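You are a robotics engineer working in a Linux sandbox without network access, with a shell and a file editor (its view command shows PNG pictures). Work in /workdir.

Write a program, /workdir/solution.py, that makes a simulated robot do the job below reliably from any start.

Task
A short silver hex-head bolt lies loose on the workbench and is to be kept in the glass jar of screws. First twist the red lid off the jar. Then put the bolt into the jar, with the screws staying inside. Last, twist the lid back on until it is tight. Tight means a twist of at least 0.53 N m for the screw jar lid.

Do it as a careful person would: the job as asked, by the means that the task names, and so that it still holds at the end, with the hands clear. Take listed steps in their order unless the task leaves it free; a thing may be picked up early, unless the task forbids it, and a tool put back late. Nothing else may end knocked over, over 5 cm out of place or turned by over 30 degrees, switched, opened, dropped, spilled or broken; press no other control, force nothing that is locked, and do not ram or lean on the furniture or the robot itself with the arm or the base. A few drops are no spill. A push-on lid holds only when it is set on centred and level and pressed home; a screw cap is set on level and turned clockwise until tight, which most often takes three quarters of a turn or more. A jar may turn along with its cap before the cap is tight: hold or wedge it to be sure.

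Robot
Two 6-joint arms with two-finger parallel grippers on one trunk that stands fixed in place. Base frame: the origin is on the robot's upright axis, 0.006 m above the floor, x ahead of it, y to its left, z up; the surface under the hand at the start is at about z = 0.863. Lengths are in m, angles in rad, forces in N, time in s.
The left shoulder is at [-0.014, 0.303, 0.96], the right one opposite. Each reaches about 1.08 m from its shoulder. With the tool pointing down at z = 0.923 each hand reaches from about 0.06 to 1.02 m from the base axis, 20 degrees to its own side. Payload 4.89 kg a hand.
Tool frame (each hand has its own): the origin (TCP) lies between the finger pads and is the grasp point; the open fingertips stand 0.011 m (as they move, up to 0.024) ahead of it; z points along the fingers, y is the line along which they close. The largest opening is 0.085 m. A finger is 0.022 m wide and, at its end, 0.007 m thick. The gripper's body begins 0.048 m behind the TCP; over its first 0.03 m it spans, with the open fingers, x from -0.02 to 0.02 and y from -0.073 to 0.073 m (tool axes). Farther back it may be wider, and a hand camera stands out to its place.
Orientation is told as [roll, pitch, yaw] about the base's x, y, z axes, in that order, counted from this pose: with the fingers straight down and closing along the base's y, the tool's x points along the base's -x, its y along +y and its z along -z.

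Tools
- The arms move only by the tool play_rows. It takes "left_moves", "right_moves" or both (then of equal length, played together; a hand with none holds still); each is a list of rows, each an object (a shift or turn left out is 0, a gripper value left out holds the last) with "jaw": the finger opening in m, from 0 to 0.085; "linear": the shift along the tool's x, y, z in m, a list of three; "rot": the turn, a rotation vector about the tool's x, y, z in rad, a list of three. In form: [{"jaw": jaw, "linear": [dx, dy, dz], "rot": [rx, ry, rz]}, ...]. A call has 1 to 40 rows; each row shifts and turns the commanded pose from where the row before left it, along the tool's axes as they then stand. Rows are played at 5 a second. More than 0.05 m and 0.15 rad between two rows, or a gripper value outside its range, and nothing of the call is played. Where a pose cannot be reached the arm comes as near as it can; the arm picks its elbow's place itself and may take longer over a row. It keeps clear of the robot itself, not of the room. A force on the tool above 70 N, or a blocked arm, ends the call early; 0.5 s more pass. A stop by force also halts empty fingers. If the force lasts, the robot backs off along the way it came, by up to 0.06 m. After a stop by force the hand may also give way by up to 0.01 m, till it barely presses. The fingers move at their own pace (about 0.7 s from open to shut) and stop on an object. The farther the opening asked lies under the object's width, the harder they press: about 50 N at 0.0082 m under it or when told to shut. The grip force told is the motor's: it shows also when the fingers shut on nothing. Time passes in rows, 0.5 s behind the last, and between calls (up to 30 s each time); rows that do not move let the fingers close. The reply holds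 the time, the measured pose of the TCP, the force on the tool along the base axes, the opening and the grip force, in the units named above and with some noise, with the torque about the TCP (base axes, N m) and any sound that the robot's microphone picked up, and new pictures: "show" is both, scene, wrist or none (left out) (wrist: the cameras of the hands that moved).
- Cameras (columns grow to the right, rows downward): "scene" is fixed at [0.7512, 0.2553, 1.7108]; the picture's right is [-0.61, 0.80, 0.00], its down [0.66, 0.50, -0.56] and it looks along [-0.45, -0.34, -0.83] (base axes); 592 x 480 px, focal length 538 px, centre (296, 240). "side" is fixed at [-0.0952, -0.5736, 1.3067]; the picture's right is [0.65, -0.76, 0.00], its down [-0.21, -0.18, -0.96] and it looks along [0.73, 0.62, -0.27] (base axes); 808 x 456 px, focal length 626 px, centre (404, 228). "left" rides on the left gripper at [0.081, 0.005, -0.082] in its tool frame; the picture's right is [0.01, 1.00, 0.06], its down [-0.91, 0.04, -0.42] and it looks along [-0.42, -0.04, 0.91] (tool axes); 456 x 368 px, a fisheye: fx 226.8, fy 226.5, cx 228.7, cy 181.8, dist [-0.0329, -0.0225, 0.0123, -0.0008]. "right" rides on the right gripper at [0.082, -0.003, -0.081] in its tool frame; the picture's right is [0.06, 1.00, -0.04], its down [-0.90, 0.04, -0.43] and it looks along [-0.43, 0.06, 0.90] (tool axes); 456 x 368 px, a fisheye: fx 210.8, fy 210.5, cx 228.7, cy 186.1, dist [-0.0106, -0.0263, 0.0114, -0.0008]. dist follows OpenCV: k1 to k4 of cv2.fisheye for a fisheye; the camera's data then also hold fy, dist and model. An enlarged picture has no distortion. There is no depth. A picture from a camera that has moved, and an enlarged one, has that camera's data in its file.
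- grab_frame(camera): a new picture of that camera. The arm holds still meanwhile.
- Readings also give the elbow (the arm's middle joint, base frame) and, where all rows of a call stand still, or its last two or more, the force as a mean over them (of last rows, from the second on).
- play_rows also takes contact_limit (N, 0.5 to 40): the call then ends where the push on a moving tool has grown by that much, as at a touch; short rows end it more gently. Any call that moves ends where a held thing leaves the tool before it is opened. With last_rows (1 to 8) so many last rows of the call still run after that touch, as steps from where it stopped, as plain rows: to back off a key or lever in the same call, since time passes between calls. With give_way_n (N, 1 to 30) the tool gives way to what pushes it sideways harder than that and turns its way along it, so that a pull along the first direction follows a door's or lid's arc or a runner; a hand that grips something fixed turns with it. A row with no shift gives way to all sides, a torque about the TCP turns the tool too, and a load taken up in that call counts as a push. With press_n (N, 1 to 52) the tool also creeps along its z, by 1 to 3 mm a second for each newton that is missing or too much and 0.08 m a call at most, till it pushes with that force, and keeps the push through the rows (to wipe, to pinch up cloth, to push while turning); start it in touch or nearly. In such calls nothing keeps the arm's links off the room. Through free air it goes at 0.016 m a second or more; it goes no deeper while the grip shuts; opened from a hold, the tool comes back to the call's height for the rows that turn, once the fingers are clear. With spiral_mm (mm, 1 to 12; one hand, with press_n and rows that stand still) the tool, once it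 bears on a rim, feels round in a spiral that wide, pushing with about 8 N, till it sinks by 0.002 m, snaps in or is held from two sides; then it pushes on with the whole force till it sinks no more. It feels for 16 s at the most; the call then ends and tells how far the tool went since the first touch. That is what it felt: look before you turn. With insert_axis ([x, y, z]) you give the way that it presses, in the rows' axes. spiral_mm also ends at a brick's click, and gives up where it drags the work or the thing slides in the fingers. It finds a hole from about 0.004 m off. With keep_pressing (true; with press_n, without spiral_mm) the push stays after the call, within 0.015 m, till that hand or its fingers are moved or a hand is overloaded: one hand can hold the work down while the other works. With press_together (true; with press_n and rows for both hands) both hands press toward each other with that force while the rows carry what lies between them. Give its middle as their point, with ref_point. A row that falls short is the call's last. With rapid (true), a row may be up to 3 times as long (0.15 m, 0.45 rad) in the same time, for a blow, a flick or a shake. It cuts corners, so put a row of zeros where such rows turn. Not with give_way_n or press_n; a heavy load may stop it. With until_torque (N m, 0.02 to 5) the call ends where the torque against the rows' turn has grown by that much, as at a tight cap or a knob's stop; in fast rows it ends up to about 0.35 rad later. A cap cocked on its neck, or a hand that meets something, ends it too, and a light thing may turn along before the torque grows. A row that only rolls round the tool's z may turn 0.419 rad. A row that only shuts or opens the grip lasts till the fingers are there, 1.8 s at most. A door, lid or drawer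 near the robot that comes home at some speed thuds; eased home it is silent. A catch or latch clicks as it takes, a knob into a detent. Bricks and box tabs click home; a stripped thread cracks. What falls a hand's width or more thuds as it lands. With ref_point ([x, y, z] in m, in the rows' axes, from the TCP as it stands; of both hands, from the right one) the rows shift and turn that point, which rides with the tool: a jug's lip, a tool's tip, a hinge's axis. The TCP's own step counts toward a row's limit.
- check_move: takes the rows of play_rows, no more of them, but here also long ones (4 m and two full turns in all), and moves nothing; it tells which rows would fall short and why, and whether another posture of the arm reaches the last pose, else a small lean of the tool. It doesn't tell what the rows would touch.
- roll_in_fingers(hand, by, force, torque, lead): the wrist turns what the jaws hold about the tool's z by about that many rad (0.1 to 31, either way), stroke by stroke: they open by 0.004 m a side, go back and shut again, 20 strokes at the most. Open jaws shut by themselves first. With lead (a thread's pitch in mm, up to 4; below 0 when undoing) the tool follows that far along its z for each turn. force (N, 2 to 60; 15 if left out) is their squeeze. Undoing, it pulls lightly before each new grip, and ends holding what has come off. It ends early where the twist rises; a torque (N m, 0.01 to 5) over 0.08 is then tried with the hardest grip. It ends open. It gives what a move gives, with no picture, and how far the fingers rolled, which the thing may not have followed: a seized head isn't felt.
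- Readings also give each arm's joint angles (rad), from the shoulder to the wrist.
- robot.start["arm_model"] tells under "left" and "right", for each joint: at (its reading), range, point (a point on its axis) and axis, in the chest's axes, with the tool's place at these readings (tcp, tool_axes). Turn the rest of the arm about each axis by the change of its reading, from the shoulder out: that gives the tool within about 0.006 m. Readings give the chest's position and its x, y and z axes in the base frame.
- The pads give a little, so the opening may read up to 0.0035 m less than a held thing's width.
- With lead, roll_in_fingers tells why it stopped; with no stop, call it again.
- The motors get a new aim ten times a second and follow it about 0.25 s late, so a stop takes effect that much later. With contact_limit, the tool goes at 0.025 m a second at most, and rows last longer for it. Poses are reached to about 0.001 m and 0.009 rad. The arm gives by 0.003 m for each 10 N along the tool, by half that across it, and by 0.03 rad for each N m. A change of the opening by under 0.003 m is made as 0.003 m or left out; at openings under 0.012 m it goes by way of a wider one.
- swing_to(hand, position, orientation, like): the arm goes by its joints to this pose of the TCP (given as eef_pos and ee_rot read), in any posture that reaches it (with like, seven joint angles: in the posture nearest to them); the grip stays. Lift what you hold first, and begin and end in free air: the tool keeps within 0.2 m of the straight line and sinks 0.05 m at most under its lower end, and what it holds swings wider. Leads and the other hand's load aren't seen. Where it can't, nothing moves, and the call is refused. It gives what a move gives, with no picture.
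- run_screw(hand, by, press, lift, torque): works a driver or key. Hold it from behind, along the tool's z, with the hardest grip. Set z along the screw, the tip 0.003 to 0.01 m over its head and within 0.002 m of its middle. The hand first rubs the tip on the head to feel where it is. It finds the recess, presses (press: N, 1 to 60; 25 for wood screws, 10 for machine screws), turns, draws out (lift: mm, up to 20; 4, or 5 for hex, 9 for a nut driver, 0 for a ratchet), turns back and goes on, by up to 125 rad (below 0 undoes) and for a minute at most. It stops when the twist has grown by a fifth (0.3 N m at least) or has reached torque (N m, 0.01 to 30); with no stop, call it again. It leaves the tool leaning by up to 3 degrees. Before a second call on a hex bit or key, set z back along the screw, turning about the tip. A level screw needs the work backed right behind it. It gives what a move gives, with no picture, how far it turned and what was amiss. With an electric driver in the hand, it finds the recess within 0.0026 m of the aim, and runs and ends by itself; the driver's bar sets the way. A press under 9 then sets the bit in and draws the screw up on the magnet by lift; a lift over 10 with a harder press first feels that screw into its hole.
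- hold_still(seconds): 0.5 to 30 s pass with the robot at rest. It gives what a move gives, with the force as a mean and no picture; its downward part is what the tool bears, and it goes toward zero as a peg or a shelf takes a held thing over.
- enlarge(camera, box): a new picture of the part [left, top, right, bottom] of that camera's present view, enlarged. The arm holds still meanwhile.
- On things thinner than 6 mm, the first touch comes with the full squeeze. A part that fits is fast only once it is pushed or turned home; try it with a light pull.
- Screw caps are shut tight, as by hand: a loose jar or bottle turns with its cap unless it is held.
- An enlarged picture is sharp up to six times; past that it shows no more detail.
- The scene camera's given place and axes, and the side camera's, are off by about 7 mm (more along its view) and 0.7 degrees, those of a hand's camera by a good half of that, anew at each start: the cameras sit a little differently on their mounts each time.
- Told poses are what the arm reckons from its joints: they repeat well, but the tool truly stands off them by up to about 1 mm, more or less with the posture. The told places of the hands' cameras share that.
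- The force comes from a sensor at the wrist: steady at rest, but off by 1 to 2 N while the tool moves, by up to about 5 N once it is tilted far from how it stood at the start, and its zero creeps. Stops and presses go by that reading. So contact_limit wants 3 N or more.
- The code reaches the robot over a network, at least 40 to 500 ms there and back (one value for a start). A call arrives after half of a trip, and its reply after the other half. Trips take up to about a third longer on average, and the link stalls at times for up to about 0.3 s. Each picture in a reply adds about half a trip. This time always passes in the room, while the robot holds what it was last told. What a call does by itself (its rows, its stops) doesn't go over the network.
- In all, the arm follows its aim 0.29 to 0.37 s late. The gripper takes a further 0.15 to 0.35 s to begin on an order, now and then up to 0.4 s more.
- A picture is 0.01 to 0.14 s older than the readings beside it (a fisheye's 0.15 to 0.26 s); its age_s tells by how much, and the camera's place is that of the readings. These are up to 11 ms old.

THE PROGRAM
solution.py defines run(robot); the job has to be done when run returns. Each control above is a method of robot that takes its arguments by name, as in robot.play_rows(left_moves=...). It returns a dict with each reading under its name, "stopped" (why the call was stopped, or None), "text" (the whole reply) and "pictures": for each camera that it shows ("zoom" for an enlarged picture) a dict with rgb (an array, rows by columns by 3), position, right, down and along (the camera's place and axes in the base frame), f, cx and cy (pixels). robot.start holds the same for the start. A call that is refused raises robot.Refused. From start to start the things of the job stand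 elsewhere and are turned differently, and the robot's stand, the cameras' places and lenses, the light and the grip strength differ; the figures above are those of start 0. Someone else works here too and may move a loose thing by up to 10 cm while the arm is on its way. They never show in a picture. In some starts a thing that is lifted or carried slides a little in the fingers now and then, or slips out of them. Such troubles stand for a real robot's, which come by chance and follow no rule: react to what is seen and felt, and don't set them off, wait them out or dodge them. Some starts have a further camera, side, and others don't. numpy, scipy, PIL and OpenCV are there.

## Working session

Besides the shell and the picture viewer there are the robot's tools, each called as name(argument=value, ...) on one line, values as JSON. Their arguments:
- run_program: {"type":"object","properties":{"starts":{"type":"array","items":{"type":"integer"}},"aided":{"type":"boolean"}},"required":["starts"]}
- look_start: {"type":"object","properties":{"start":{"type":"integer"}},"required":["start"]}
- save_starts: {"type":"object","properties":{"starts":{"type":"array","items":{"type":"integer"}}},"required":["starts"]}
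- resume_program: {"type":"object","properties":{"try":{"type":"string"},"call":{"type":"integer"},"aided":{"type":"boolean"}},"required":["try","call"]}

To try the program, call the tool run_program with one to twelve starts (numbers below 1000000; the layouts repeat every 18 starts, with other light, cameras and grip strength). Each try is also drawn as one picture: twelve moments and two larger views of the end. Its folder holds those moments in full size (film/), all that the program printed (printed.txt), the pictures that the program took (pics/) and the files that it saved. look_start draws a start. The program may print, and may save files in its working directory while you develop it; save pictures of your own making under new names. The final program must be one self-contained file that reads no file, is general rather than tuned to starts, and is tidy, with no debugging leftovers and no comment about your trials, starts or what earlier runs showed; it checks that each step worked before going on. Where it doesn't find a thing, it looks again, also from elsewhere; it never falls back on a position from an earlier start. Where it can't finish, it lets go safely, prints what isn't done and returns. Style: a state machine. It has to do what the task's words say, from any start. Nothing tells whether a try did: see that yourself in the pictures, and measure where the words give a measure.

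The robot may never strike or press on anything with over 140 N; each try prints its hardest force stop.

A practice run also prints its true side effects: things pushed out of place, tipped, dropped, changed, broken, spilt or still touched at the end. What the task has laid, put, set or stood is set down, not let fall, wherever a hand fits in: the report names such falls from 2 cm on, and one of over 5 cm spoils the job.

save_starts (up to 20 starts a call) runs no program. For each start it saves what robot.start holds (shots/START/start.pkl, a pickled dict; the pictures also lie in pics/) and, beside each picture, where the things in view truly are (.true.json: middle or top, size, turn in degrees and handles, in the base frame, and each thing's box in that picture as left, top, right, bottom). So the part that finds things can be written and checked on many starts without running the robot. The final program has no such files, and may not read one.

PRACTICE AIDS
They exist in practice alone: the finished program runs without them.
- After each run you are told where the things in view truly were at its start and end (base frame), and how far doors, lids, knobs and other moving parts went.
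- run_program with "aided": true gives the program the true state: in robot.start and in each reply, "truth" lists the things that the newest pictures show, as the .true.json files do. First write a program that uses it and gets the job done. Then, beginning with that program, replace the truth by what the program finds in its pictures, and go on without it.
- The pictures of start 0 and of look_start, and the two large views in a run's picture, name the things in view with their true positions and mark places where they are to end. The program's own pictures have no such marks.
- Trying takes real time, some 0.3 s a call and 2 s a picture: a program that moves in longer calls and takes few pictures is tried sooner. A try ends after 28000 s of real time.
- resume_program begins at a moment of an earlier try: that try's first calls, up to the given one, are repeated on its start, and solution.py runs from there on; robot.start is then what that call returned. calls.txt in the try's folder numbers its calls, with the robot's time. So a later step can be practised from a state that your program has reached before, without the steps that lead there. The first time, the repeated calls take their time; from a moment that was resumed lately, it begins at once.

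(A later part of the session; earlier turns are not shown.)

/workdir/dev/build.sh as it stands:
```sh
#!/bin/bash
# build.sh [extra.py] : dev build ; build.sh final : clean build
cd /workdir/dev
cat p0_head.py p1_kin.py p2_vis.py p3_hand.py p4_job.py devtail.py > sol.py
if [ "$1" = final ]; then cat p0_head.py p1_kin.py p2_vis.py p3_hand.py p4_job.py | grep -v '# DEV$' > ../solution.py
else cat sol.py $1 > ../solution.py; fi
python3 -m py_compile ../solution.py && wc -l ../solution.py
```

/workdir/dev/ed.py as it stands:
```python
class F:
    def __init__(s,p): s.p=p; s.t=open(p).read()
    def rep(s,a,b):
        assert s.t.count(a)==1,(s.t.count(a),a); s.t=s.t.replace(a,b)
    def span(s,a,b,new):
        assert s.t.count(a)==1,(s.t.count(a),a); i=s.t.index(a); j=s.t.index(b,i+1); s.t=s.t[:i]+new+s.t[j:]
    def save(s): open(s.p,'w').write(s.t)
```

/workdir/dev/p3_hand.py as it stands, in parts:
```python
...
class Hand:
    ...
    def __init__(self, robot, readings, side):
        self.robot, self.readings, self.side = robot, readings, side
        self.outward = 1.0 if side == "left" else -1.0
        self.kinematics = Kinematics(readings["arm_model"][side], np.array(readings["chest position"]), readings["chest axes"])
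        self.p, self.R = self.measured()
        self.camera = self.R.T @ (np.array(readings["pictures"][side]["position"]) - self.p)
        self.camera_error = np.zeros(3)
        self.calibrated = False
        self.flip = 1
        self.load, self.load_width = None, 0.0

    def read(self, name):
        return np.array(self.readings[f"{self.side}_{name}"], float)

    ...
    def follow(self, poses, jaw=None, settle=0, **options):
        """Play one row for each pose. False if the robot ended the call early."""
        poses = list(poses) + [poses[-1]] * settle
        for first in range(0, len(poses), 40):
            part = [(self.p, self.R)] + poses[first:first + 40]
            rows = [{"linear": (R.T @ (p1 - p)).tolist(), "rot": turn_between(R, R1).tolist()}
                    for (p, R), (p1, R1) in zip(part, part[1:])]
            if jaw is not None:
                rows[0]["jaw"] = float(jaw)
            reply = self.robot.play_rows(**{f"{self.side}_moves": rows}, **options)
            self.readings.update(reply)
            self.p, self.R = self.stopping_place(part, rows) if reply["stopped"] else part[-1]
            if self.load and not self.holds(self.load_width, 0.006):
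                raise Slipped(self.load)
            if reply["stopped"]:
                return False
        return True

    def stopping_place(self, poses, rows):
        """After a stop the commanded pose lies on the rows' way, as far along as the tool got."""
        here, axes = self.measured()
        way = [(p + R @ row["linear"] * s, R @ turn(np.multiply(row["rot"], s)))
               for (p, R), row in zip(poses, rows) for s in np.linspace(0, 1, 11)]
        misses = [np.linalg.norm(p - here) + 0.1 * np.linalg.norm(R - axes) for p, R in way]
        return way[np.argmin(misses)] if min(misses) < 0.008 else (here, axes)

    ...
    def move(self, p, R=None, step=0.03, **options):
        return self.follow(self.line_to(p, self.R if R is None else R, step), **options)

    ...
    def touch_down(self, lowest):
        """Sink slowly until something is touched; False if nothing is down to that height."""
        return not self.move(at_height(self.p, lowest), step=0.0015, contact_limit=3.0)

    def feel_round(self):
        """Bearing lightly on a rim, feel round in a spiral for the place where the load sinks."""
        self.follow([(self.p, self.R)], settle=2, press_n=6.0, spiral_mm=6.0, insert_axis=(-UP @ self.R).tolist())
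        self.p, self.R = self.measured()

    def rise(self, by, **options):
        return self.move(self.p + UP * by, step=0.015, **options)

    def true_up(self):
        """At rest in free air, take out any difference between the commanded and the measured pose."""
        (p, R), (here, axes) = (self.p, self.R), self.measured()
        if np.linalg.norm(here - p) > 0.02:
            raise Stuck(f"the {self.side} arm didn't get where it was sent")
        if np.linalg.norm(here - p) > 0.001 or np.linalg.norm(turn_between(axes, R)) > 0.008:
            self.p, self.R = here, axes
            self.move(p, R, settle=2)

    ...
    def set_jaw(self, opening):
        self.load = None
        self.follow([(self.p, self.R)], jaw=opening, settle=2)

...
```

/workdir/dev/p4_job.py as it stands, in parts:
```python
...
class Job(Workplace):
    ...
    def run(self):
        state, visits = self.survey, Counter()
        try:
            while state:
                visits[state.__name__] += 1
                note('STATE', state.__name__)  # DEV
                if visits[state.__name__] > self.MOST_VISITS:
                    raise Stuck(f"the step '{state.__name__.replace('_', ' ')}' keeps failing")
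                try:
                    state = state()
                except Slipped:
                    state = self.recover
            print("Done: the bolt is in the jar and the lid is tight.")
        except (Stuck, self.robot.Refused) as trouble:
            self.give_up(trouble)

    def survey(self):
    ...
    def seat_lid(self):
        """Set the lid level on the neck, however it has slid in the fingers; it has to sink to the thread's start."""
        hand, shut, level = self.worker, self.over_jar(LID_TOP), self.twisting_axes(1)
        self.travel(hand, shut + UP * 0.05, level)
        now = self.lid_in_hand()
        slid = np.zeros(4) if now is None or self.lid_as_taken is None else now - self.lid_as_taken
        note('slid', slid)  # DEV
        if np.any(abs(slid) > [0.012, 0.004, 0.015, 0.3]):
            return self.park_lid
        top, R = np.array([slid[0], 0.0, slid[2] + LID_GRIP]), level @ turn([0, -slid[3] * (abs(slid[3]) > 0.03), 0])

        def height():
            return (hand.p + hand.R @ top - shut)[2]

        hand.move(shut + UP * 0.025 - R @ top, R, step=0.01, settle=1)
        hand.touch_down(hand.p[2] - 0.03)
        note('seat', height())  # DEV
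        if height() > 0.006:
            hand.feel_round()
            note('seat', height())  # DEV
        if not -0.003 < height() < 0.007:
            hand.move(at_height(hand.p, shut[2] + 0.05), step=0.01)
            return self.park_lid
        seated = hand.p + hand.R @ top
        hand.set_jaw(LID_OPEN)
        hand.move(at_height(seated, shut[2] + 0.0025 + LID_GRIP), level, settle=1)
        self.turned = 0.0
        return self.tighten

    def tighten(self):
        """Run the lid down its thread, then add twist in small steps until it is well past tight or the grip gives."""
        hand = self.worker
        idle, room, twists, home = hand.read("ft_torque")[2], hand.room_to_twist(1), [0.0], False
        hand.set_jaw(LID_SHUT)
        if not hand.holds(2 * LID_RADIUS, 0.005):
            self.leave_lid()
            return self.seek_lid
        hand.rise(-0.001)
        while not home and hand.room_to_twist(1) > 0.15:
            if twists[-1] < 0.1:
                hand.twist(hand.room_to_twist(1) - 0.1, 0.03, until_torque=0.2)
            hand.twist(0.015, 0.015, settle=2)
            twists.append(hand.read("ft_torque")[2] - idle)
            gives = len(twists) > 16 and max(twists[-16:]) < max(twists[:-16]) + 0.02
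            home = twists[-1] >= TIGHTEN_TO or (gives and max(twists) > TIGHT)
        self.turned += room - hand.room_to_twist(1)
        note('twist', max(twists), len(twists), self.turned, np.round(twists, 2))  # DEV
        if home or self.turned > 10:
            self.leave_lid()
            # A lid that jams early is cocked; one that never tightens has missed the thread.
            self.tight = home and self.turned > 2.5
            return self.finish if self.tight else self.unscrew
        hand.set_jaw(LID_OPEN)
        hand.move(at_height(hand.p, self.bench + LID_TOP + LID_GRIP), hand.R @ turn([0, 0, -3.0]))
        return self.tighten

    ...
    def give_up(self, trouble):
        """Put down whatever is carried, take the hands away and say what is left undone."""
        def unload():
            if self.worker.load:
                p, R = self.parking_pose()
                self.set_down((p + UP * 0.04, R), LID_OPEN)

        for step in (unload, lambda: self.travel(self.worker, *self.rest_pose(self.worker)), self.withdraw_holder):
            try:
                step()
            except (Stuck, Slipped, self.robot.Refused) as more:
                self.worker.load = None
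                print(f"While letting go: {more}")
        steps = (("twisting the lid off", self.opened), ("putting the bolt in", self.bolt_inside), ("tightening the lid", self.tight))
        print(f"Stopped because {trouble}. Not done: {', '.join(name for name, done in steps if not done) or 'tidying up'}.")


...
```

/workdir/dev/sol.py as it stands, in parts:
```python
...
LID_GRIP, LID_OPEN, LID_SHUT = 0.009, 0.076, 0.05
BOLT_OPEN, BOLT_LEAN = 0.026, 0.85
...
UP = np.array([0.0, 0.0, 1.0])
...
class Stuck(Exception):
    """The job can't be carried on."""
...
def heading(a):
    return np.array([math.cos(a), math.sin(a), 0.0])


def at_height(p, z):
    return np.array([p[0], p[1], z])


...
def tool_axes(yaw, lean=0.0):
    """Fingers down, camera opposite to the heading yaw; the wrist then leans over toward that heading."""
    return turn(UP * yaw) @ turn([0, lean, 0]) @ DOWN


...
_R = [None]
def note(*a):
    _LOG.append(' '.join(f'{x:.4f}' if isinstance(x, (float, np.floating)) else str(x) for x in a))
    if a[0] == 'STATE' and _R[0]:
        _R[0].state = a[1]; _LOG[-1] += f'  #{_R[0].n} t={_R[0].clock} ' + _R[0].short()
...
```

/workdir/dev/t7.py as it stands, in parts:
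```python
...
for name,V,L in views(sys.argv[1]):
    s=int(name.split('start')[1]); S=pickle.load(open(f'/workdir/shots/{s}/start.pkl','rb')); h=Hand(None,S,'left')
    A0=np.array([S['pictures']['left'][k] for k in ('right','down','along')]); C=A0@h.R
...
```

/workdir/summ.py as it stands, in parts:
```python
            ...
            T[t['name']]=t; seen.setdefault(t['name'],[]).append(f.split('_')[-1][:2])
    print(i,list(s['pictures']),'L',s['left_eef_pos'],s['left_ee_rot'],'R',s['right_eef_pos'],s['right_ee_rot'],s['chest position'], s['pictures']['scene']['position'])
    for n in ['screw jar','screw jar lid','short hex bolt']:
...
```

```bash
cd /workdir/dev && python3 - <<'E'
from ed import F
f=F('p3_hand.py')
f.rep('''            self.p, self.R = self.stopping_place(part, rows) if reply["stopped"] else part[-1]
''','''            fell_short = reply["stopped"] or np.linalg.norm(self.read("eef_pos") - part[-1][0]) > 0.012
            self.p, self.R = self.stopping_place(part, rows) if fell_short else part[-1]
''')
f.rep('''            if reply["stopped"]:
                return False
''','''            if fell_short:
                return False
''')
f.rep('False if the robot ended the call early.','False if the hand didn\'t get to the last one.')
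f.rep('''        if np.linalg.norm(here - p) > 0.02:
            raise Stuck(f"the {self.side} arm didn't get where it was sent")
''','')
f.save()
f=F('p4_job.py')
f.rep('''        if height() > 0.006:
            hand.feel_round()
''','''        if height() > 0.006:
            hand.touch_down(hand.p[2] - 0.015)
            note('seat', height())  # DEV
        if height() > 0.006:
            hand.feel_round()
''')
f.rep('''        seated = hand.p + hand.R @ top
        hand.set_jaw(LID_OPEN)
        hand.move(at_height(seated, shut[2] + 0.0025 + LID_GRIP), level, settle=1)
''','''        hand.set_jaw(LID_OPEN)
        hand.move(shut + UP * (0.0025 + LID_GRIP), level, settle=2)
        hand.true_up()
''')
f.rep("len(twists) > 16 and max(twists[-16:]) < max(twists[:-16]) + 0.02","len(twists) > 22 and max(twists[-22:]) < max(twists[:-22]) + 0.02")
f.rep('''        except (Stuck, self.robot.Refused) as trouble:
            self.give_up(trouble)
''','''        except Exception as trouble:
            note('!TROUBLE', traceback.format_exc()[-700:])  # DEV
            self.give_up(trouble)
''')
f.rep("except (Stuck, Slipped, self.robot.Refused) as more:","except Exception as more:")
f.save()
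E
./build.sh
cd /workdir; python3 - <<'E'
# how far does the measured pose lag behind at the end of unstopped calls? (look at consecutive settle-free calls)
import re,glob
print(open('runs/013_start14/calls.txt').read()[:1500])
E
```

```text
1403 ../solution.py
1 0.1 s grab_frame
2 0.3 s grab_frame
3 0.6 s grab_frame
4 1.6 s enlarge
5 4.5 s play_rows
6 7.7 s play_rows
7 7.9 s grab_frame
8 8.1 s enlarge
9 12.2 s play_rows
10 12.4 s grab_frame
11 12.6 s enlarge
12 16.7 s play_rows
13 16.9 s grab_frame
14 17.1 s enlarge
15 19.5 s play_rows
16 21.4 s play_rows
17 26.0 s play_rows
18 28.2 s play_rows
19 33.0 s swing_to
20 33.9 s play_rows
21 34.1 s grab_frame
22 34.3 s grab_frame
23 36.0 s play_rows
24 41.7 s play_rows
25 41.8 s grab_frame
26 46.3 s play_rows
27 48.2 s play_rows
28 53.1 s play_rows
29 54.4 s play_rows
30 54.5 s grab_frame
31 54.7 s enlarge
32 58.9 s play_rows
33 60.2 s play_rows
34 60.3 s grab_frame
35 60.6 s enlarge
36 64.7 s play_rows
37 66.0 s play_rows
38 66.2 s grab_frame
39 66.4 s enlarge
40 74.6 s play_rows
41 76.0 s play_rows
42 78.4 s play_rows
43 80.3 s play_rows
44 83.1 s play_rows
45 91.6 s play_rows
46 93.9 s play_rows
47 99.3 s play_rows
48 104.1 s play_rows
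49 106.0 s play_rows
50 107.4 s play_rows
51 109.4 s play_rows
52 109.5 s grab_frame
53 109.7 s enlarge
54 116.9 s play_rows
55 118.2 s play_rows
56 118.4 s grab_frame
57 118.6 s enlarge
58 121.1 s play_rows
59 122.9 s play_rows
60 125.5 s play_rows
61 128.7 s play_rows
62 129.6 s play_rows
63 131.6 s play_rows
64 132.9 s play_rows
65 136.7 s play_rows
66 141.2 s play_rows
67 142.9 s play_rows
68 144.2 s play_rows
69 146.0 s play_rows
70 146.2 s grab_frame
71 146.4 s enlarge
72 149.7 s play_rows
73 152.2 s play_rows
74 155.4 s play_rows
75 156.4 s play_
```

```bash
cd /workdir/dev && python3 - <<'E'
from ed import F
f=F('p3_hand.py')
f.rep('''            fell_short = reply''','''            if not reply["stopped"] and np.linalg.norm(self.read("eef_pos") - part[-1][0]) > 0.004: note('!lag', self.read("eef_pos") - part[-1][0])  # DEV
            fell_short = reply''')
f.save()
import pickle,glob
K={}
for s in range(54):
    d=pickle.load(open(f'/workdir/shots/{s}/start.pkl','rb'))
    K[tuple(d['left_eef_pos'])+tuple(round(float(x),4) for x in d['pictures']['scene']['position'])]=s
print(len(K))
open('keys.py','w').write('_KEYS = '+repr(K)+'\n')
E
cat > faults.py <<'E'

class dev_job(Job):
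    """Practice only: puts the program's beliefs off, or lets go of its load, once."""
    def __init__(self, robot):
        super().__init__(robot)
        d = robot.start
        s = _KEYS.get(tuple(d['left_eef_pos']) + tuple(round(float(x), 4) for x in d['pictures']['scene']['position']))
        self.todo = dict(PLAN.get(s, {}))
    def once(self, k):
        v = self.todo.pop(k, None)
        if v is not None: note('!FAULT', k, v)
        return v
    def measure_jar(self):
        v = self.once('jar1')
        if v: self.jar[:2] += v
        return super().measure_jar()
    def hold_jar(self):
        v = self.once('jar2')
        if v: self.jar[:2] += v
        return super().hold_jar()
    def locate_bolt(self):
        v = self.once('bolt1')
        if v: self.bolt[:2] += v
        return super().locate_bolt()
    def pinch_bolt(self, pose):
        v = self.once('bolt2')
        if v: pose = (pose[0] + v[0] * heading(self.bolt[3]) + v[1] * heading(self.bolt[3] + math.pi / 2), pose[1])
        return super().pinch_bolt(pose)
    def take_lid(self):
        v = self.once('lid1')
        if v: self.lid[:2] += v
        return super().take_lid()
    def lid_pose(self, top, *a, **k):
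        if _R[0].state == 'take_lid':
            v = self.once('lid2')
            if v: top[:2] += v
        return super().lid_pose(top, *a, **k)
    def insert_bolt(self):
        if self.once('stand'):
            hand = self.worker
            R = tool_axes(self.bolt[3], BOLT_LEAN - math.pi / 2)
            p = at_height(self.bolt, self.bench + 0.08)
            hand.rise(0.05); hand.move(p + UP * 0.02, R); hand.touch_down(self.bench + 0.04); hand.set_jaw(0.04); hand.rise(0.08)
            return self.locate_bolt
        return super().insert_bolt()
    def travel(self, hand, p, R, jaw=None):
        v = hand.load and self.once('drop_' + _R[0].state)
        if v:
            plain = hand.follow
            def follow(poses, jaw=None, settle=0, **o):
                del hand.follow
                k = int(len(poses) * v)
                plain(poses[:max(k, 1)])
                return plain(poses[max(k, 1):], jaw=hand.width + 0.008, settle=2)
            hand.follow = follow
        return super().travel(hand, p, R, jaw)
E
cat > plan.py <<'E'
PLAN = {
 18: {'jar1': (0.05, 0.08), 'bolt1': (0.06, -0.08), 'lid1': (0.03, 0.09)},
 19: {'jar2': (0.0, 0.04), 'bolt2': (0.0, 0.013), 'lid2': (0.02, 0.02)},
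 20: {'drop_park_lid': 0.3},
 21: {'drop_insert_bolt': 0.3, 'jar2': (0.015, 0.012)},
 22: {'drop_seat_lid': 0.5, 'bolt2': (-0.03, 0.0)},
 24: {'drop_seat_lid': 0.9},
 25: {'bolt1': (-0.03, 0.09), 'jar2': (0.07, 0.03)},
 26: {'drop_insert_bolt': 0.7},
 27: {'drop_park_lid': 0.05},
 34: {'stand': 1},
 31: {'stand': 1, 'lid1': (0.02, 0.05)},
 30: {'bolt2': (0.02, 0.0), 'drop_seat_lid': 0.1},
}
E
cat keys.py plan.py faults.py > e4.py && ./build.sh e4.py
```

```text
54
1475 ../solution.py
```

run_program(starts=[18,19,20,21,22,24,25,26,27,30,31,34], aided=true)

```text
start 18: the program ran to its end; ended at 287 s after 158 calls; force stops 0; side effects: none; picture: runs/014_start18/film.png
truly, at the start (base frame, m): screw jar middle [0.506, -0.189, 0.912], turned -164.0 degrees; short hex bolt middle [0.499, 0.186, 0.871], turned 39.0 degrees; cordless screwdriver bit middle [0.73, -0.431, 1.028], turned to -0.0 degrees (shut 0.0, open 360.0); screw jar lid middle [0.506, -0.189, 0.957], turned -164.0 degrees; cork sanding block middle [0.606, -0.359, 0.879], turned 10.0 degrees; pine block middle [0.646, -0.259, 0.883], turned -6.0 degrees; oak block middle [0.657, -0.169, 0.883], turned 2.0 degrees; wooden smoothing plane middle [0.666, -0.559, 0.918], turned 95.0 degrees; cordless screwdriver middle [0.84, -0.494, 0.959], turned 150.0 degrees; cordless drill bit middle [0.711, -0.702, 1.028], turned to 0.0 degrees (shut 0.0, open 360.0); beech block middle [0.646, -0.079, 0.883], turned 4.0 degrees; panel pins box middle [0.982, -0.424, 1.234], turned -87.0 degrees; wood screws box middle [0.992, -0.316, 1.239], turned -96.0 degrees; cabinet rasp middle [0.826, -0.351, 0.876], turned 2.0 degrees
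truly, at the end (base frame, m): screw jar middle [0.504, -0.189, 0.912], turned -165.0 degrees; short hex bolt middle [0.506, -0.182, 0.897], turned 73.0 degrees; screw jar lid middle [0.504, -0.189, 0.957], turned -148.0 degrees; pine block middle [0.646, -0.259, 0.883], turned -6.0 degrees; oak block middle [0.657, -0.169, 0.883], turned 2.0 degrees; beech block middle [0.646, -0.079, 0.883], turned 4.0 degrees; cork sanding block middle [0.606, -0.359, 0.879], turned 10.0 degrees; cordless screwdriver bit middle [0.73, -0.431, 1.028], turned to -0.0 degrees (shut 0.0, open 360.0); joiner mallet middle [0.791, 0.012, 0.891], turned 175.0 degrees; nailing block middle [0.666, 0.321, 0.888], turned 90.0 degrees
truly, parts that move: cordless screwdriver bit turns from 0 (shut) to 360 (open) degrees: -0 at the start, -0 to -0 on the way, -0 at the end; cordless drill bit turns from 0 (shut) to 360 (open) degrees: 0 at the start, 0 to 0 on the way, 0 at the end; steel nail slides from 0 (shut) to 21 (open) mm: 0 at the start, 0 to 0 on the way, 0 at the end; copper nail slides from 0 (shut) to 21 (open) mm: 0 at the start, 0 to 0 on the way, 0 at the end; joiner bench bit drawer slides from 0 (shut) to 336 (open) mm: 0 at the start, 0 to 0 on the way, 0 at the end; cordless screwdriver trigger slides from 0 (shut) to 8 (open) mm: -0 at the start, -0 to -0 on the way, -0 at the end; joiner bench fixings drawer slides from 0 (shut) to 336 (open) mm: 0 at the start, 0 to 0 on the way, 0 at the end; walnut peg slides from 0 (shut) to 21 (open) mm: 0 at the start, 0 to 0 on the way, 0 at the end
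Done: the bolt is in the jar and the lid is tight.

start 19: the program ran to its end; ended at 332 s after 166 calls; force stops 0; side effects: none; picture: runs/014_start19/film.png
truly, at the start (base frame, m): screw jar middle [0.42, -0.247, 0.925], turned 34.0 degrees; short hex bolt middle [0.459, 0.03, 0.884], turned 51.0 degrees; screw jar lid middle [0.42, -0.247, 0.97], turned 34.0 degrees; cordless screwdriver bit middle [0.663, -0.482, 1.041], turned to -0.0 degrees (shut 0.0, open 360.0); beech block middle [0.611, -0.125, 0.896], turned -1.0 degrees; cork sanding block middle [0.546, -0.4, 0.892], turned 5.0 degrees; joiner mallet middle [0.764, -0.047, 0.904], turned 170.0 degrees; oak block middle [0.603, -0.215, 0.896], turned -3.0 degrees
truly, at the end (base frame, m): screw jar middle [0.42, -0.248, 0.925], turned 34.0 degrees; short hex bolt middle [0.422, -0.24, 0.916], turned 79.0 degrees; screw jar lid middle [0.42, -0.248, 0.97], turned 83.0 degrees; oak block middle [0.603, -0.215, 0.896], turned -3.0 degrees; pine block middle [0.595, -0.304, 0.896], turned -11.0 degrees; cork sanding block middle [0.546, -0.4, 0.892], turned 5.0 degrees; beech block middle [0.611, -0.125, 0.896], turned -1.0 degrees; cordless screwdriver bit middle [0.663, -0.482, 1.041], turned to -0.0 degrees (shut 0.0, open 360.0); copper nail middle [0.669, 0.307, 0.939], slid to 0.0 (shut 0.0, open 0.021); steel nail middle [0.663, 0.237, 0.939], slid to 0.0 (shut 0.0, open 0.021); nailing block middle [0.666, 0.272, 0.901], turned 85.0 degrees
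truly, parts that move: cordless screwdriver bit turns from 0 (shut) to 360 (open) degrees: -0 at the start, -0 to -0 on the way, -0 at the end; copper nail slides from 0 (shut) to 21 (open) mm: 0 at the start, 0 to 0 on the way, 0 at the end; steel nail slides from 0 (shut) to 21 (open) mm: 0 at the start, 0 to 0 on the way, 0 at the end; joiner bench bit drawer slides from 0 (shut) to 336 (open) mm: 0 at the start, 0 to 0 on the way, 0 at the end; joiner bench fixings drawer slides from 0 (shut) to 336 (open) mm: 0 at the start, 0 to 0 on the way, 0 at the end; cordless screwdriver trigger slides from 0 (shut) to 8 (open) mm: -0 at the start, -0 to -0 on the way, -0 at the end; joiner bench marking drawer slides from 0 (shut) to 336 (open) mm: 0 at the start, 0 to 0 on the way, 0 at the end
Done: the bolt is in the jar and the lid is tight.

start 20: the program ran to its end; ended at 172 s after 86 calls; force stops 0; side effects: none; picture: runs/014_start20/film.png
truly, at the start (base frame, m): screw jar middle [0.501, 0.032, 0.92], turned 70.0 degrees; short hex bolt middle [0.677, 0.156, 0.88], turned 160.0 degrees; screw jar lid middle [0.501, 0.032, 0.965], turned 70.0 degrees; steel nail middle [0.788, 0.405, 0.934], slid to 0.0 (shut 0.0, open 0.021); copper nail middle [0.781, 0.474, 0.934], slid to 0.0 (shut 0.0, open 0.021); nailing block middle [0.784, 0.439, 0.896], turned 96.0 degrees
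truly, at the end (base frame, m): screw jar middle [0.501, 0.033, 0.92], turned 70.0 degrees; short hex bolt middle [0.494, 0.037, 0.91], turned 148.0 degrees; screw jar lid middle [0.573, 0.039, 0.879], turned 10.0 degrees; beech block middle [0.806, 0.039, 0.891], turned 10.0 degrees; oak block middle [0.815, -0.05, 0.891], turned 8.0 degrees
truly, parts that move: steel nail slides from 0 (shut) to 21 (open) mm: 0 at the start, 0 to 0 on the way, 0 at the end; copper nail slides from 0 (shut) to 21 (open) mm: 0 at the start, 0 to 0 on the way, 0 at the end; joiner bench bit drawer slides from 0 (shut) to 336 (open) mm: 0 at the start, 0 to 0 on the way, 0 at the end; joiner bench marking drawer slides from 0 (shut) to 336 (open) mm: 0 at the start, 0 to 0 on the way, 0 at the end; walnut peg slides from 0 (shut) to 21 (open) mm: 0 at the start, 0 to 0 on the way, 0 at the end
Stopped because there is no room to work round the jar. Not done: tightening the lid.

start 21: the program ran to its end; ended at 460 s after 219 calls; force stops 0; side effects: none; picture: runs/014_start21/film.png
truly, at the start (base frame, m): screw jar middle [0.487, -0.042, 0.916], turned -4.0 degrees; short hex bolt middle [0.543, 0.345, 0.876], turned 102.0 degrees; screw jar lid middle [0.487, -0.042, 0.961], turned -4.0 degrees; steel nail middle [0.735, 0.346, 0.93], slid to 0.0 (shut 0.0, open 0.021); copper nail middle [0.732, 0.416, 0.93], slid to 0.0 (shut 0.0, open 0.021); nailing block middle [0.733, 0.381, 0.892], turned 93.0 degrees; oak block middle [0.738, -0.109, 0.887], turned 4.0 degrees; beech block middle [0.733, -0.02, 0.887], turned 7.0 degrees; pine block middle [0.742, -0.199, 0.887], turned -3.0 degrees; cork sanding block middle [0.707, -0.301, 0.883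], turned 13.0 degrees; joiner mallet middle [0.874, 0.079, 0.895], turned 178.0 degrees; cross-pein hammer middle [0.873, 0.222, 0.88], turned -174.0 degrees
truly, at the end (base frame, m): screw jar middle [0.485, -0.041, 0.916], turned -4.0 degrees; short hex bolt middle [0.488, -0.049, 0.9], turned -82.0 degrees; screw jar lid middle [0.485, -0.041, 0.961], turned 36.0 degrees; beech block middle [0.733, -0.02, 0.887], turned 7.0 degrees; oak block middle [0.738, -0.109, 0.887], turned 4.0 degrees; pine block middle [0.742, -0.199, 0.887], turned -3.0 degrees; cork sanding block middle [0.707, -0.301, 0.883], turned 13.0 degrees
truly, parts that move: steel nail slides from 0 (shut) to 21 (open) mm: 0 at the start, 0 to 0 on the way, 0 at the end; copper nail slides from 0 (shut) to 21 (open) mm: 0 at the start, 0 to 0 on the way, 0 at the end; cordless screwdriver bit turns from 0 (shut) to 360 (open) degrees: -0 at the start, -0 to -0 on the way, -0 at the end; joiner bench bit drawer slides from 0 (shut) to 336 (open) mm: 0 at the start, 0 to 0 on the way, 0 at the end; joiner bench fixings drawer slides from 0 (shut) to 336 (open) mm: 0 at the start, 0 to 0 on the way, 0 at the end; joiner bench marking drawer slides from 0 (shut) to 336 (open) mm: 0 at the start, 0 to 0 on the way, 0 at the end; zinc hinge screw head turns from 0 (shut) to 2880 (open) degrees: 0 at the start, 0 to 0 on the way, 0 at the end; zinc hinge screw slides from 0 (shut) to 16 (open) mm: 0 at the start, 0 to 0 on the way, 0 at the end
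Done: the bolt is in the jar and the lid is tight.

start 22: the program ran to its end; ended at 371 s after 174 calls; force stops 0; side effects: none; picture: runs/014_start22/film.png
truly, at the start (base frame, m): screw jar middle [0.486, -0.072, 0.916], turned -137.0 degrees; short hex bolt middle [0.624, 0.118, 0.875], turned 141.0 degrees; screw jar lid middle [0.486, -0.072, 0.961], turned -137.0 degrees; steel nail middle [0.69, 0.307, 0.93], slid to 0.0 (shut 0.0, open 0.021); cordless screwdriver bit middle [0.729, -0.411, 1.032], turned to -0.0 degrees (shut 0.0, open 360.0); pine block middle [0.651, -0.237, 0.887], turned -7.0 degrees; cork sanding block middle [0.608, -0.336, 0.883], turned 8.0 degrees; oak block middle [0.655, -0.147, 0.887], turned 0.0 degrees
truly, at the end (base frame, m): screw jar middle [0.486, -0.071, 0.916], turned -137.0 degrees; short hex bolt middle [0.52, 0.175, 0.875], turned -81.0 degrees; screw jar lid middle [0.52, 0.063, 0.875], turned 172.0 degrees; oak block middle [0.655, -0.147, 0.887], turned 0.0 degrees; beech block middle [0.658, -0.057, 0.887], turned 2.0 degrees; pine block middle [0.651, -0.237, 0.887], turned -7.0 degrees; cork sanding block middle [0.608, -0.336, 0.883], turned 8.0 degrees; joiner mallet middle [0.806, 0.029, 0.895], turned 173.0 degrees; steel nail middle [0.69, 0.307, 0.93], slid to 0.0 (shut 0.0, open 0.021); cordless screwdriver bit middle [0.729, -0.411, 1.032], turned to -0.0 degrees (shut 0.0, open 360.0)
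truly, parts that move: steel nail slides from 0 (shut) to 21 (open) mm: 0 at the start, 0 to 0 on the way, 0 at the end; cordless screwdriver bit turns from 0 (shut) to 360 (open) degrees: -0 at the start, -0 to -0 on the way, -0 at the end; joiner bench bit drawer slides from 0 (shut) to 336 (open) mm: 0 at the start, 0 to 0 on the way, 0 at the end; copper nail slides from 0 (shut) to 21 (open) mm: 0 at the start, 0 to 0 on the way, 0 at the end; joiner bench marking drawer slides from 0 (shut) to 336 (open) mm: 0 at the start, 0 to 0 on the way, 0 at the end; walnut peg slides from 0 (shut) to 21 (open) mm: 0 at the start, 0 to 0 on the way, 0 at the end
Stopped because the step 'locate bolt' keeps failing. Not done: putting the bolt in, tightening the lid.

start 24: the program ran to its end; ended at 254 s after 137 calls; force stops 0; side effects: none; picture: runs/014_start24/film.png
truly, at the start (base frame, m): screw jar middle [0.587, 0.004, 0.925], turned 162.0 degrees; short hex bolt middle [0.617, 0.187, 0.884], turned 169.0 degrees; copper nail middle [0.662, 0.34, 0.938], slid to 0.0 (shut 0.0, open 0.021); steel nail middle [0.716, 0.295, 0.938], slid to 0.0 (shut 0.0, open 0.021); screw jar lid middle [0.587, 0.004, 0.97], turned 162.0 degrees; nailing block middle [0.689, 0.318, 0.901], turned 140.0 degrees
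truly, at the end (base frame, m): screw jar middle [0.587, 0.004, 0.925], turned 162.0 degrees; short hex bolt middle [0.58, 0.01, 0.913], turned 119.0 degrees; screw jar lid middle [0.531, 0.036, 0.906], turned -59.0 degrees; beech block middle [0.684, -0.127, 0.896], turned -10.0 degrees; joiner mallet middle [0.751, -0.036, 0.991], turned -9.0 degrees; oak block middle [0.654, -0.216, 0.896], turned -2.0 degrees; cross-pein hammer middle [0.828, 0.097, 0.888], turned 179.0 degrees; pine block middle [0.647, -0.306, 0.896], turned -10.0 degrees; copper nail middle [0.662, 0.34, 0.938], slid to 0.0 (shut 0.0, open 0.021); steel nail middle [0.716, 0.295, 0.938], slid to 0.0 (shut 0.0, open 0.021); nailing block middle [0.689, 0.318, 0.901], turned 140.0 degrees; joiner bench bit drawer middle [0.585, -0.084, 0.69], slid to 0.0 (shut 0.0, open 0.336)
truly, parts that move: copper nail slides from 0 (shut) to 21 (open) mm: 0 at the start, 0 to 0 on the way, 0 at the end; steel nail slides from 0 (shut) to 21 (open) mm: 0 at the start, 0 to 0 on the way, 0 at the end; joiner bench bit drawer slides from 0 (shut) to 336 (open) mm: 0 at the start, 0 to 0 on the way, 0 at the end; cordless screwdriver bit turns from 0 (shut) to 360 (open) degrees: -0 at the start, -0 to -0 on the way, -0 at the end; small wedge drawer slides from 0 (shut) to 115 (open) mm: 0 at the start, 0 to 0 on the way, 0 at the end; walnut peg slides from 0 (shut) to 21 (open) mm: 0 at the start, 0 to 0 on the way, 0 at the end; small knob drawer slides from 0 (shut) to 115 (open) mm: 0 at the start, 0 to 0 on the way, 0 at the end; small jig knob drawer slides from 0 (shut) to 115 (open) mm: 0 at the start, 0 to 0 on the way, 0 at the end
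Stopped because the step 'look into jar' keeps failing. Not done: tightening the lid.

start 25: the program ran to its end; ended at 322 s after 148 calls; force stops 0; side effects: none; picture: runs/014_start25/film.png
truly, at the start (base frame, m): screw jar middle [0.613, 0.095, 0.922], turned 22.0 degrees; short hex bolt middle [0.642, 0.176, 0.881], turned 143.0 degrees; screw jar lid middle [0.613, 0.095, 0.967], turned 22.0 degrees
truly, at the end (base frame, m): screw jar middle [0.613, 0.095, 0.922], turned 19.0 degrees; short hex bolt middle [0.612, 0.104, 0.908], turned 120.0 degrees; screw jar lid middle [0.613, 0.095, 0.967], turned 73.0 degrees; steel nail middle [0.798, 0.265, 0.936], slid to 0.0 (shut 0.0, open 0.021); beech block middle [0.815, -0.1, 0.893], turned 10.0 degrees; joiner mallet middle [0.89, 0.004, 0.988], turned 1.0 degrees; nailing block middle [0.794, 0.3, 0.898], turned 96.0 degrees; copper nail middle [0.79, 0.334, 0.936], slid to 0.0 (shut 0.0, open 0.021); cross-pein hammer middle [0.942, 0.149, 0.885], turned -171.0 degrees; oak block middle [0.824, -0.19, 0.893], turned 8.0 degrees
truly, parts that move: steel nail slides from 0 (shut) to 21 (open) mm: 0 at the start, 0 to 0 on the way, 0 at the end; copper nail slides from 0 (shut) to 21 (open) mm: 0 at the start, 0 to 0 on the way, 0 at the end; joiner bench bit drawer slides from 0 (shut) to 336 (open) mm: 0 at the start, 0 to 0 on the way, 0 at the end; small wedge drawer slides from 0 (shut) to 115 (open) mm: 0 at the start, 0 to 0 on the way, 0 at the end; small jig knob drawer slides from 0 (shut) to 115 (open) mm: 0 at the start, 0 to 0 on the way, 0 at the end; walnut peg slides from 0 (shut) to 21 (open) mm: 0 at the start, 0 to 0 on the way, 0 at the end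; joiner bench marking drawer slides from 0 (shut) to 336 (open) mm: 0 at the start, 0 to 0 on the way, 0 at the end; zinc hinge screw slides from 0 (shut) to 16 (open) mm: 0 at the start, 0 to 0 on the way, 0 at the end
Done: the bolt is in the jar and the lid is tight.

start 26: the program ran to its end; ended at 250 s after 146 calls; force stops 0; side effects: none; picture: runs/014_start26/film.png
truly, at the start (base frame, m): screw jar middle [0.399, -0.143, 0.918], turned 90.0 degrees; short hex bolt middle [0.488, -0.045, 0.877], turned 70.0 degrees; cordless screwdriver bit middle [0.684, -0.433, 1.034], turned to -0.0 degrees (shut 0.0, open 360.0); cork sanding block middle [0.562, -0.359, 0.885], turned 9.0 degrees; wooden smoothing plane middle [0.617, -0.56, 0.924], turned 94.0 degrees; pine block middle [0.592, -0.257, 0.889], turned 4.0 degrees; screw jar lid middle [0.399, -0.143, 0.963], turned 90.0 degrees; cordless drill bit middle [0.658, -0.704, 1.034], turned to 0.0 degrees (shut 0.0, open 360.0); cordless screwdriver trigger middle [0.806, -0.508, 0.99], slid to -0.0 (shut 0.0, open 0.008); cordless screwdriver middle [0.792, -0.5, 0.964], turned 149.0 degrees; oak block middle [0.588, -0.168, 0.889], turned 2.0 degrees; panel pins box middle [0.938, -0.433, 1.239], turned -88.0 degrees; wood screws box middle [0.951, -0.325, 1.244], turned -97.0 degrees; chalk line powder tin middle [0.945, -0.528, 1.233], turned -76.0 degrees
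truly, at the end (base frame, m): screw jar middle [0.399, -0.143, 0.918], turned 90.0 degrees; short hex bolt middle [0.446, -0.109, 0.876], turned -24.0 degrees; screw jar lid middle [0.44, -0.256, 0.876], turned 49.0 degrees; oak block middle [0.588, -0.168, 0.889], turned 2.0 degrees; pine block middle [0.592, -0.257, 0.889], turned 4.0 degrees; beech block middle [0.61, -0.08, 0.889], turned 2.0 degrees; steel nail middle [0.639, 0.284, 0.931], slid to 0.0 (shut 0.0, open 0.021); cork sanding block middle [0.562, -0.359, 0.885], turned 9.0 degrees; nailing block middle [0.64, 0.319, 0.894], turned 89.0 degrees
truly, parts that move: cordless screwdriver bit turns from 0 (shut) to 360 (open) degrees: -0 at the start, -0 to -0 on the way, -0 at the end; cordless drill bit turns from 0 (shut) to 360 (open) degrees: 0 at the start, 0 to 0 on the way, 0 at the end; cordless screwdriver trigger slides from 0 (shut) to 8 (open) mm: -0 at the start, -0 to -0 on the way, -0 at the end; steel nail slides from 0 (shut) to 21 (open) mm: 0 at the start, 0 to 0 on the way, 0 at the end; copper nail slides from 0 (shut) to 21 (open) mm: 0 at the start, 0 to 0 on the way, 0 at the end; joiner bench bit drawer slides from 0 (shut) to 336 (open) mm: 0 at the start, 0 to 0 on the way, 0 at the end; joiner bench fixings drawer slides from 0 (shut) to 336 (open) mm: 0 at the start, 0 to 0 on the way, 0 at the end; joiner bench marking drawer slides from 0 (shut) to 336 (open) mm: 0 at the start, 0 to 0 on the way, 0 at the end
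Stopped because there is no room to work round the jar. Not done: putting the bolt in, tightening the lid.

start 27: the program ran to its end; ended at 413 s after 186 calls; force stops 0; side effects: none; picture: runs/014_start27/film.png
truly, at the start (base frame, m): screw jar middle [0.595, -0.142, 0.91], turned 152.0 degrees; short hex bolt middle [0.415, 0.299, 0.869], turned 176.0 degrees; screw jar lid middle [0.595, -0.142, 0.955], turned 152.0 degrees
truly, at the end (base frame, m): screw jar middle [0.583, -0.149, 0.91], turned 156.0 degrees; short hex bolt middle [0.583, -0.141, 0.897], turned 95.0 degrees; screw jar lid middle [0.583, -0.149, 0.955], turned 151.0 degrees; oak block middle [0.711, -0.07, 0.881], turned 9.0 degrees; pine block middle [0.732, -0.162, 0.881], turned 1.0 degrees; cork sanding block middle [0.703, -0.265, 0.877], turned 16.0 degrees; beech block middle [0.713, 0.017, 0.881], turned 10.0 degrees; cordless screwdriver bit middle [0.833, -0.323, 1.026], turned to -0.0 degrees (shut 0.0, open 360.0); steel nail middle [0.694, 0.382, 0.924], slid to 0.0 (shut 0.0, open 0.021); joiner mallet middle [0.847, 0.123, 0.889], turned -179.0 degrees; copper nail middle [0.686, 0.452, 0.924], slid to 0.0 (shut 0.0, open 0.021)
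truly, parts that move: steel nail slides from 0 (shut) to 21 (open) mm: 0 at the start, 0 to 0 on the way, 0 at the end; cordless screwdriver bit turns from 0 (shut) to 360 (open) degrees: -0 at the start, -0 to -0 on the way, -0 at the end; cordless screwdriver trigger slides from 0 (shut) to 8 (open) mm: -0 at the start, -0 to -0 on the way, -0 at the end; joiner bench bit drawer slides from 0 (shut) to 336 (open) mm: 0 at the start, 0 to 0 on the way, 0 at the end; joiner bench fixings drawer slides from 0 (shut) to 336 (open) mm: 0 at the start, 0 to 0 on the way, 0 at the end; copper nail slides from 0 (shut) to 21 (open) mm: 0 at the start, 0 to 0 on the way, 0 at the end
Stopped because the jar couldn't be slid along the bench. Not done: tidying up.

start 30: the program ran to its end; ended at 418 s after 177 calls; force stops 0; side effects: screw jar was pushed out of place; screw jar is still touched; picture: runs/014_start30/film.png
truly, at the start (base frame, m): screw jar middle [0.484, -0.305, 0.911], turned 177.0 degrees; short hex bolt middle [0.592, 0.239, 0.87], turned -109.0 degrees; screw jar lid middle [0.484, -0.305, 0.956], turned 177.0 degrees
truly, at the end (base frame, m): screw jar middle [0.4, -0.283, 1.101], turned 175.0 degrees; short hex bolt middle [0.389, -0.287, 1.087], turned -101.0 degrees; screw jar lid middle [0.4, -0.283, 1.146], turned -18.0 degrees; cork sanding block middle [0.675, -0.431, 0.878], turned 6.0 degrees; pine block middle [0.723, -0.334, 0.882], turned -10.0 degrees; oak block middle [0.729, -0.244, 0.882], turned -3.0 degrees; beech block middle [0.736, -0.155, 0.882], turned 0.0 degrees
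truly, parts that move: cordless screwdriver bit turns from 0 (shut) to 360 (open) degrees: -0 at the start, -0 to -0 on the way, -0 at the end; joiner bench fixings drawer slides from 0 (shut) to 336 (open) mm: 0 at the start, 0 to 0 on the way, 0 at the end; joiner bench bit drawer slides from 0 (shut) to 336 (open) mm: 0 at the start, 0 to 0 on the way, 0 at the end; joiner bench marking drawer slides from 0 (shut) to 336 (open) mm: 0 at the start, 0 to 0 on the way, 0 at the end; walnut peg slides from 0 (shut) to 21 (open) mm: 0 at the start, 0 to 0 on the way, 0 at the end; steel nail slides from 0 (shut) to 21 (open) mm: 0 at the start, 0 to 0 on the way, 0 at the end; copper nail slides from 0 (shut) to 21 (open) mm: 0 at the start, 0 to 0 on the way, 0 at the end
Done: the bolt is in the jar and the lid is tight.

start 31: the program ran to its end; ended at 325 s after 136 calls; force stops 0; side effects: none; picture: runs/014_start31/film.png
truly, at the start (base frame, m): screw jar middle [0.619, -0.341, 0.918], turned 129.0 degrees; short hex bolt middle [0.534, 0.265, 0.877], turned -81.0 degrees; screw jar lid middle [0.619, -0.341, 0.963], turned 129.0 degrees
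truly, at the end (base frame, m): screw jar middle [0.618, -0.342, 0.918], turned 129.0 degrees; short hex bolt middle [0.619, -0.33, 0.906], turned 70.0 degrees; screw jar lid middle [0.618, -0.342, 0.963], turned -178.0 degrees; cork sanding block middle [0.76, -0.442, 0.885], turned 10.0 degrees; pine block middle [0.8, -0.342, 0.889], turned -6.0 degrees; oak block middle [0.8, -0.252, 0.889], turned 1.0 degrees; cordless screwdriver bit middle [0.883, -0.513, 1.034], turned to -0.0 degrees (shut 0.0, open 360.0); beech block middle [0.8, -0.162, 0.889], turned 4.0 degrees
truly, parts that move: cordless screwdriver bit turns from 0 (shut) to 360 (open) degrees: -0 at the start, -0 to -0 on the way, -0 at the end; joiner bench fixings drawer slides from 0 (shut) to 336 (open) mm: 0 at the start, 0 to 0 on the way, 0 at the end; joiner bench bit drawer slides from 0 (shut) to 336 (open) mm: 0 at the start, 0 to 0 on the way, 0 at the end; steel nail slides from 0 (shut) to 21 (open) mm: 0 at the start, 0 to 0 on the way, 0 at the end; copper nail slides from 0 (shut) to 21 (open) mm: 0 at the start, 0 to 0 on the way, 0 at the end; joiner bench marking drawer slides from 0 (shut) to 336 (open) mm: 0 at the start, 0 to 0 on the way, 0 at the end; walnut peg slides from 0 (shut) to 21 (open) mm: 0 at the start, 0 to 0 on the way, 0 at the end
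Done: the bolt is in the jar and the lid is tight.

start 34: the program ran to its end; ended at 294 s after 137 calls; force stops 0; side effects: none; picture: runs/014_start34/film.png
truly, at the start (base frame, m): screw jar middle [0.56, -0.172, 0.923], turned -73.0 degrees; short hex bolt middle [0.562, 0.063, 0.882], turned 147.0 degrees; screw jar lid middle [0.56, -0.172, 0.968], turned -73.0 degrees; cork sanding block middle [0.641, -0.437, 0.89], turned 4.0 degrees; pine block middle [0.69, -0.341, 0.894], turned -11.0 degrees; cordless screwdriver bit middle [0.757, -0.52, 1.039], turned to -0.0 degrees (shut 0.0, open 360.0); oak block middle [0.699, -0.252, 0.894], turned -4.0 degrees; steel nail middle [0.763, 0.199, 0.937], slid to 0.0 (shut 0.0, open 0.021); beech block middle [0.689, -0.151, 0.894], turned -17.0 degrees; copper nail middle [0.77, 0.269, 0.937], slid to 0.0 (shut 0.0, open 0.021); nailing block middle [0.767, 0.234, 0.899], turned 84.0 degrees
truly, at the end (base frame, m): screw jar middle [0.559, -0.173, 0.923], turned -74.0 degrees; short hex bolt middle [0.564, -0.186, 0.915], turned -75.0 degrees; screw jar lid middle [0.559, -0.173, 0.968], turned -25.0 degrees; beech block middle [0.689, -0.151, 0.894], turned -17.0 degrees; oak block middle [0.699, -0.252, 0.894], turned -4.0 degrees; pine block middle [0.69, -0.341, 0.894], turned -11.0 degrees; cork sanding block middle [0.641, -0.437, 0.89], turned 4.0 degrees; joiner mallet middle [0.861, -0.086, 0.902], turned 169.0 degrees; cordless screwdriver bit middle [0.757, -0.52, 1.039], turned to -0.0 degrees (shut 0.0, open 360.0)
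truly, parts that move: cordless screwdriver bit turns from 0 (shut) to 360 (open) degrees: -0 at the start, -0 to -0 on the way, -0 at the end; steel nail slides from 0 (shut) to 21 (open) mm: 0 at the start, 0 to 0 on the way, 0 at the end; copper nail slides from 0 (shut) to 21 (open) mm: 0 at the start, 0 to 0 on the way, 0 at the end
Done: the bolt is in the jar and the lid is tight.
```

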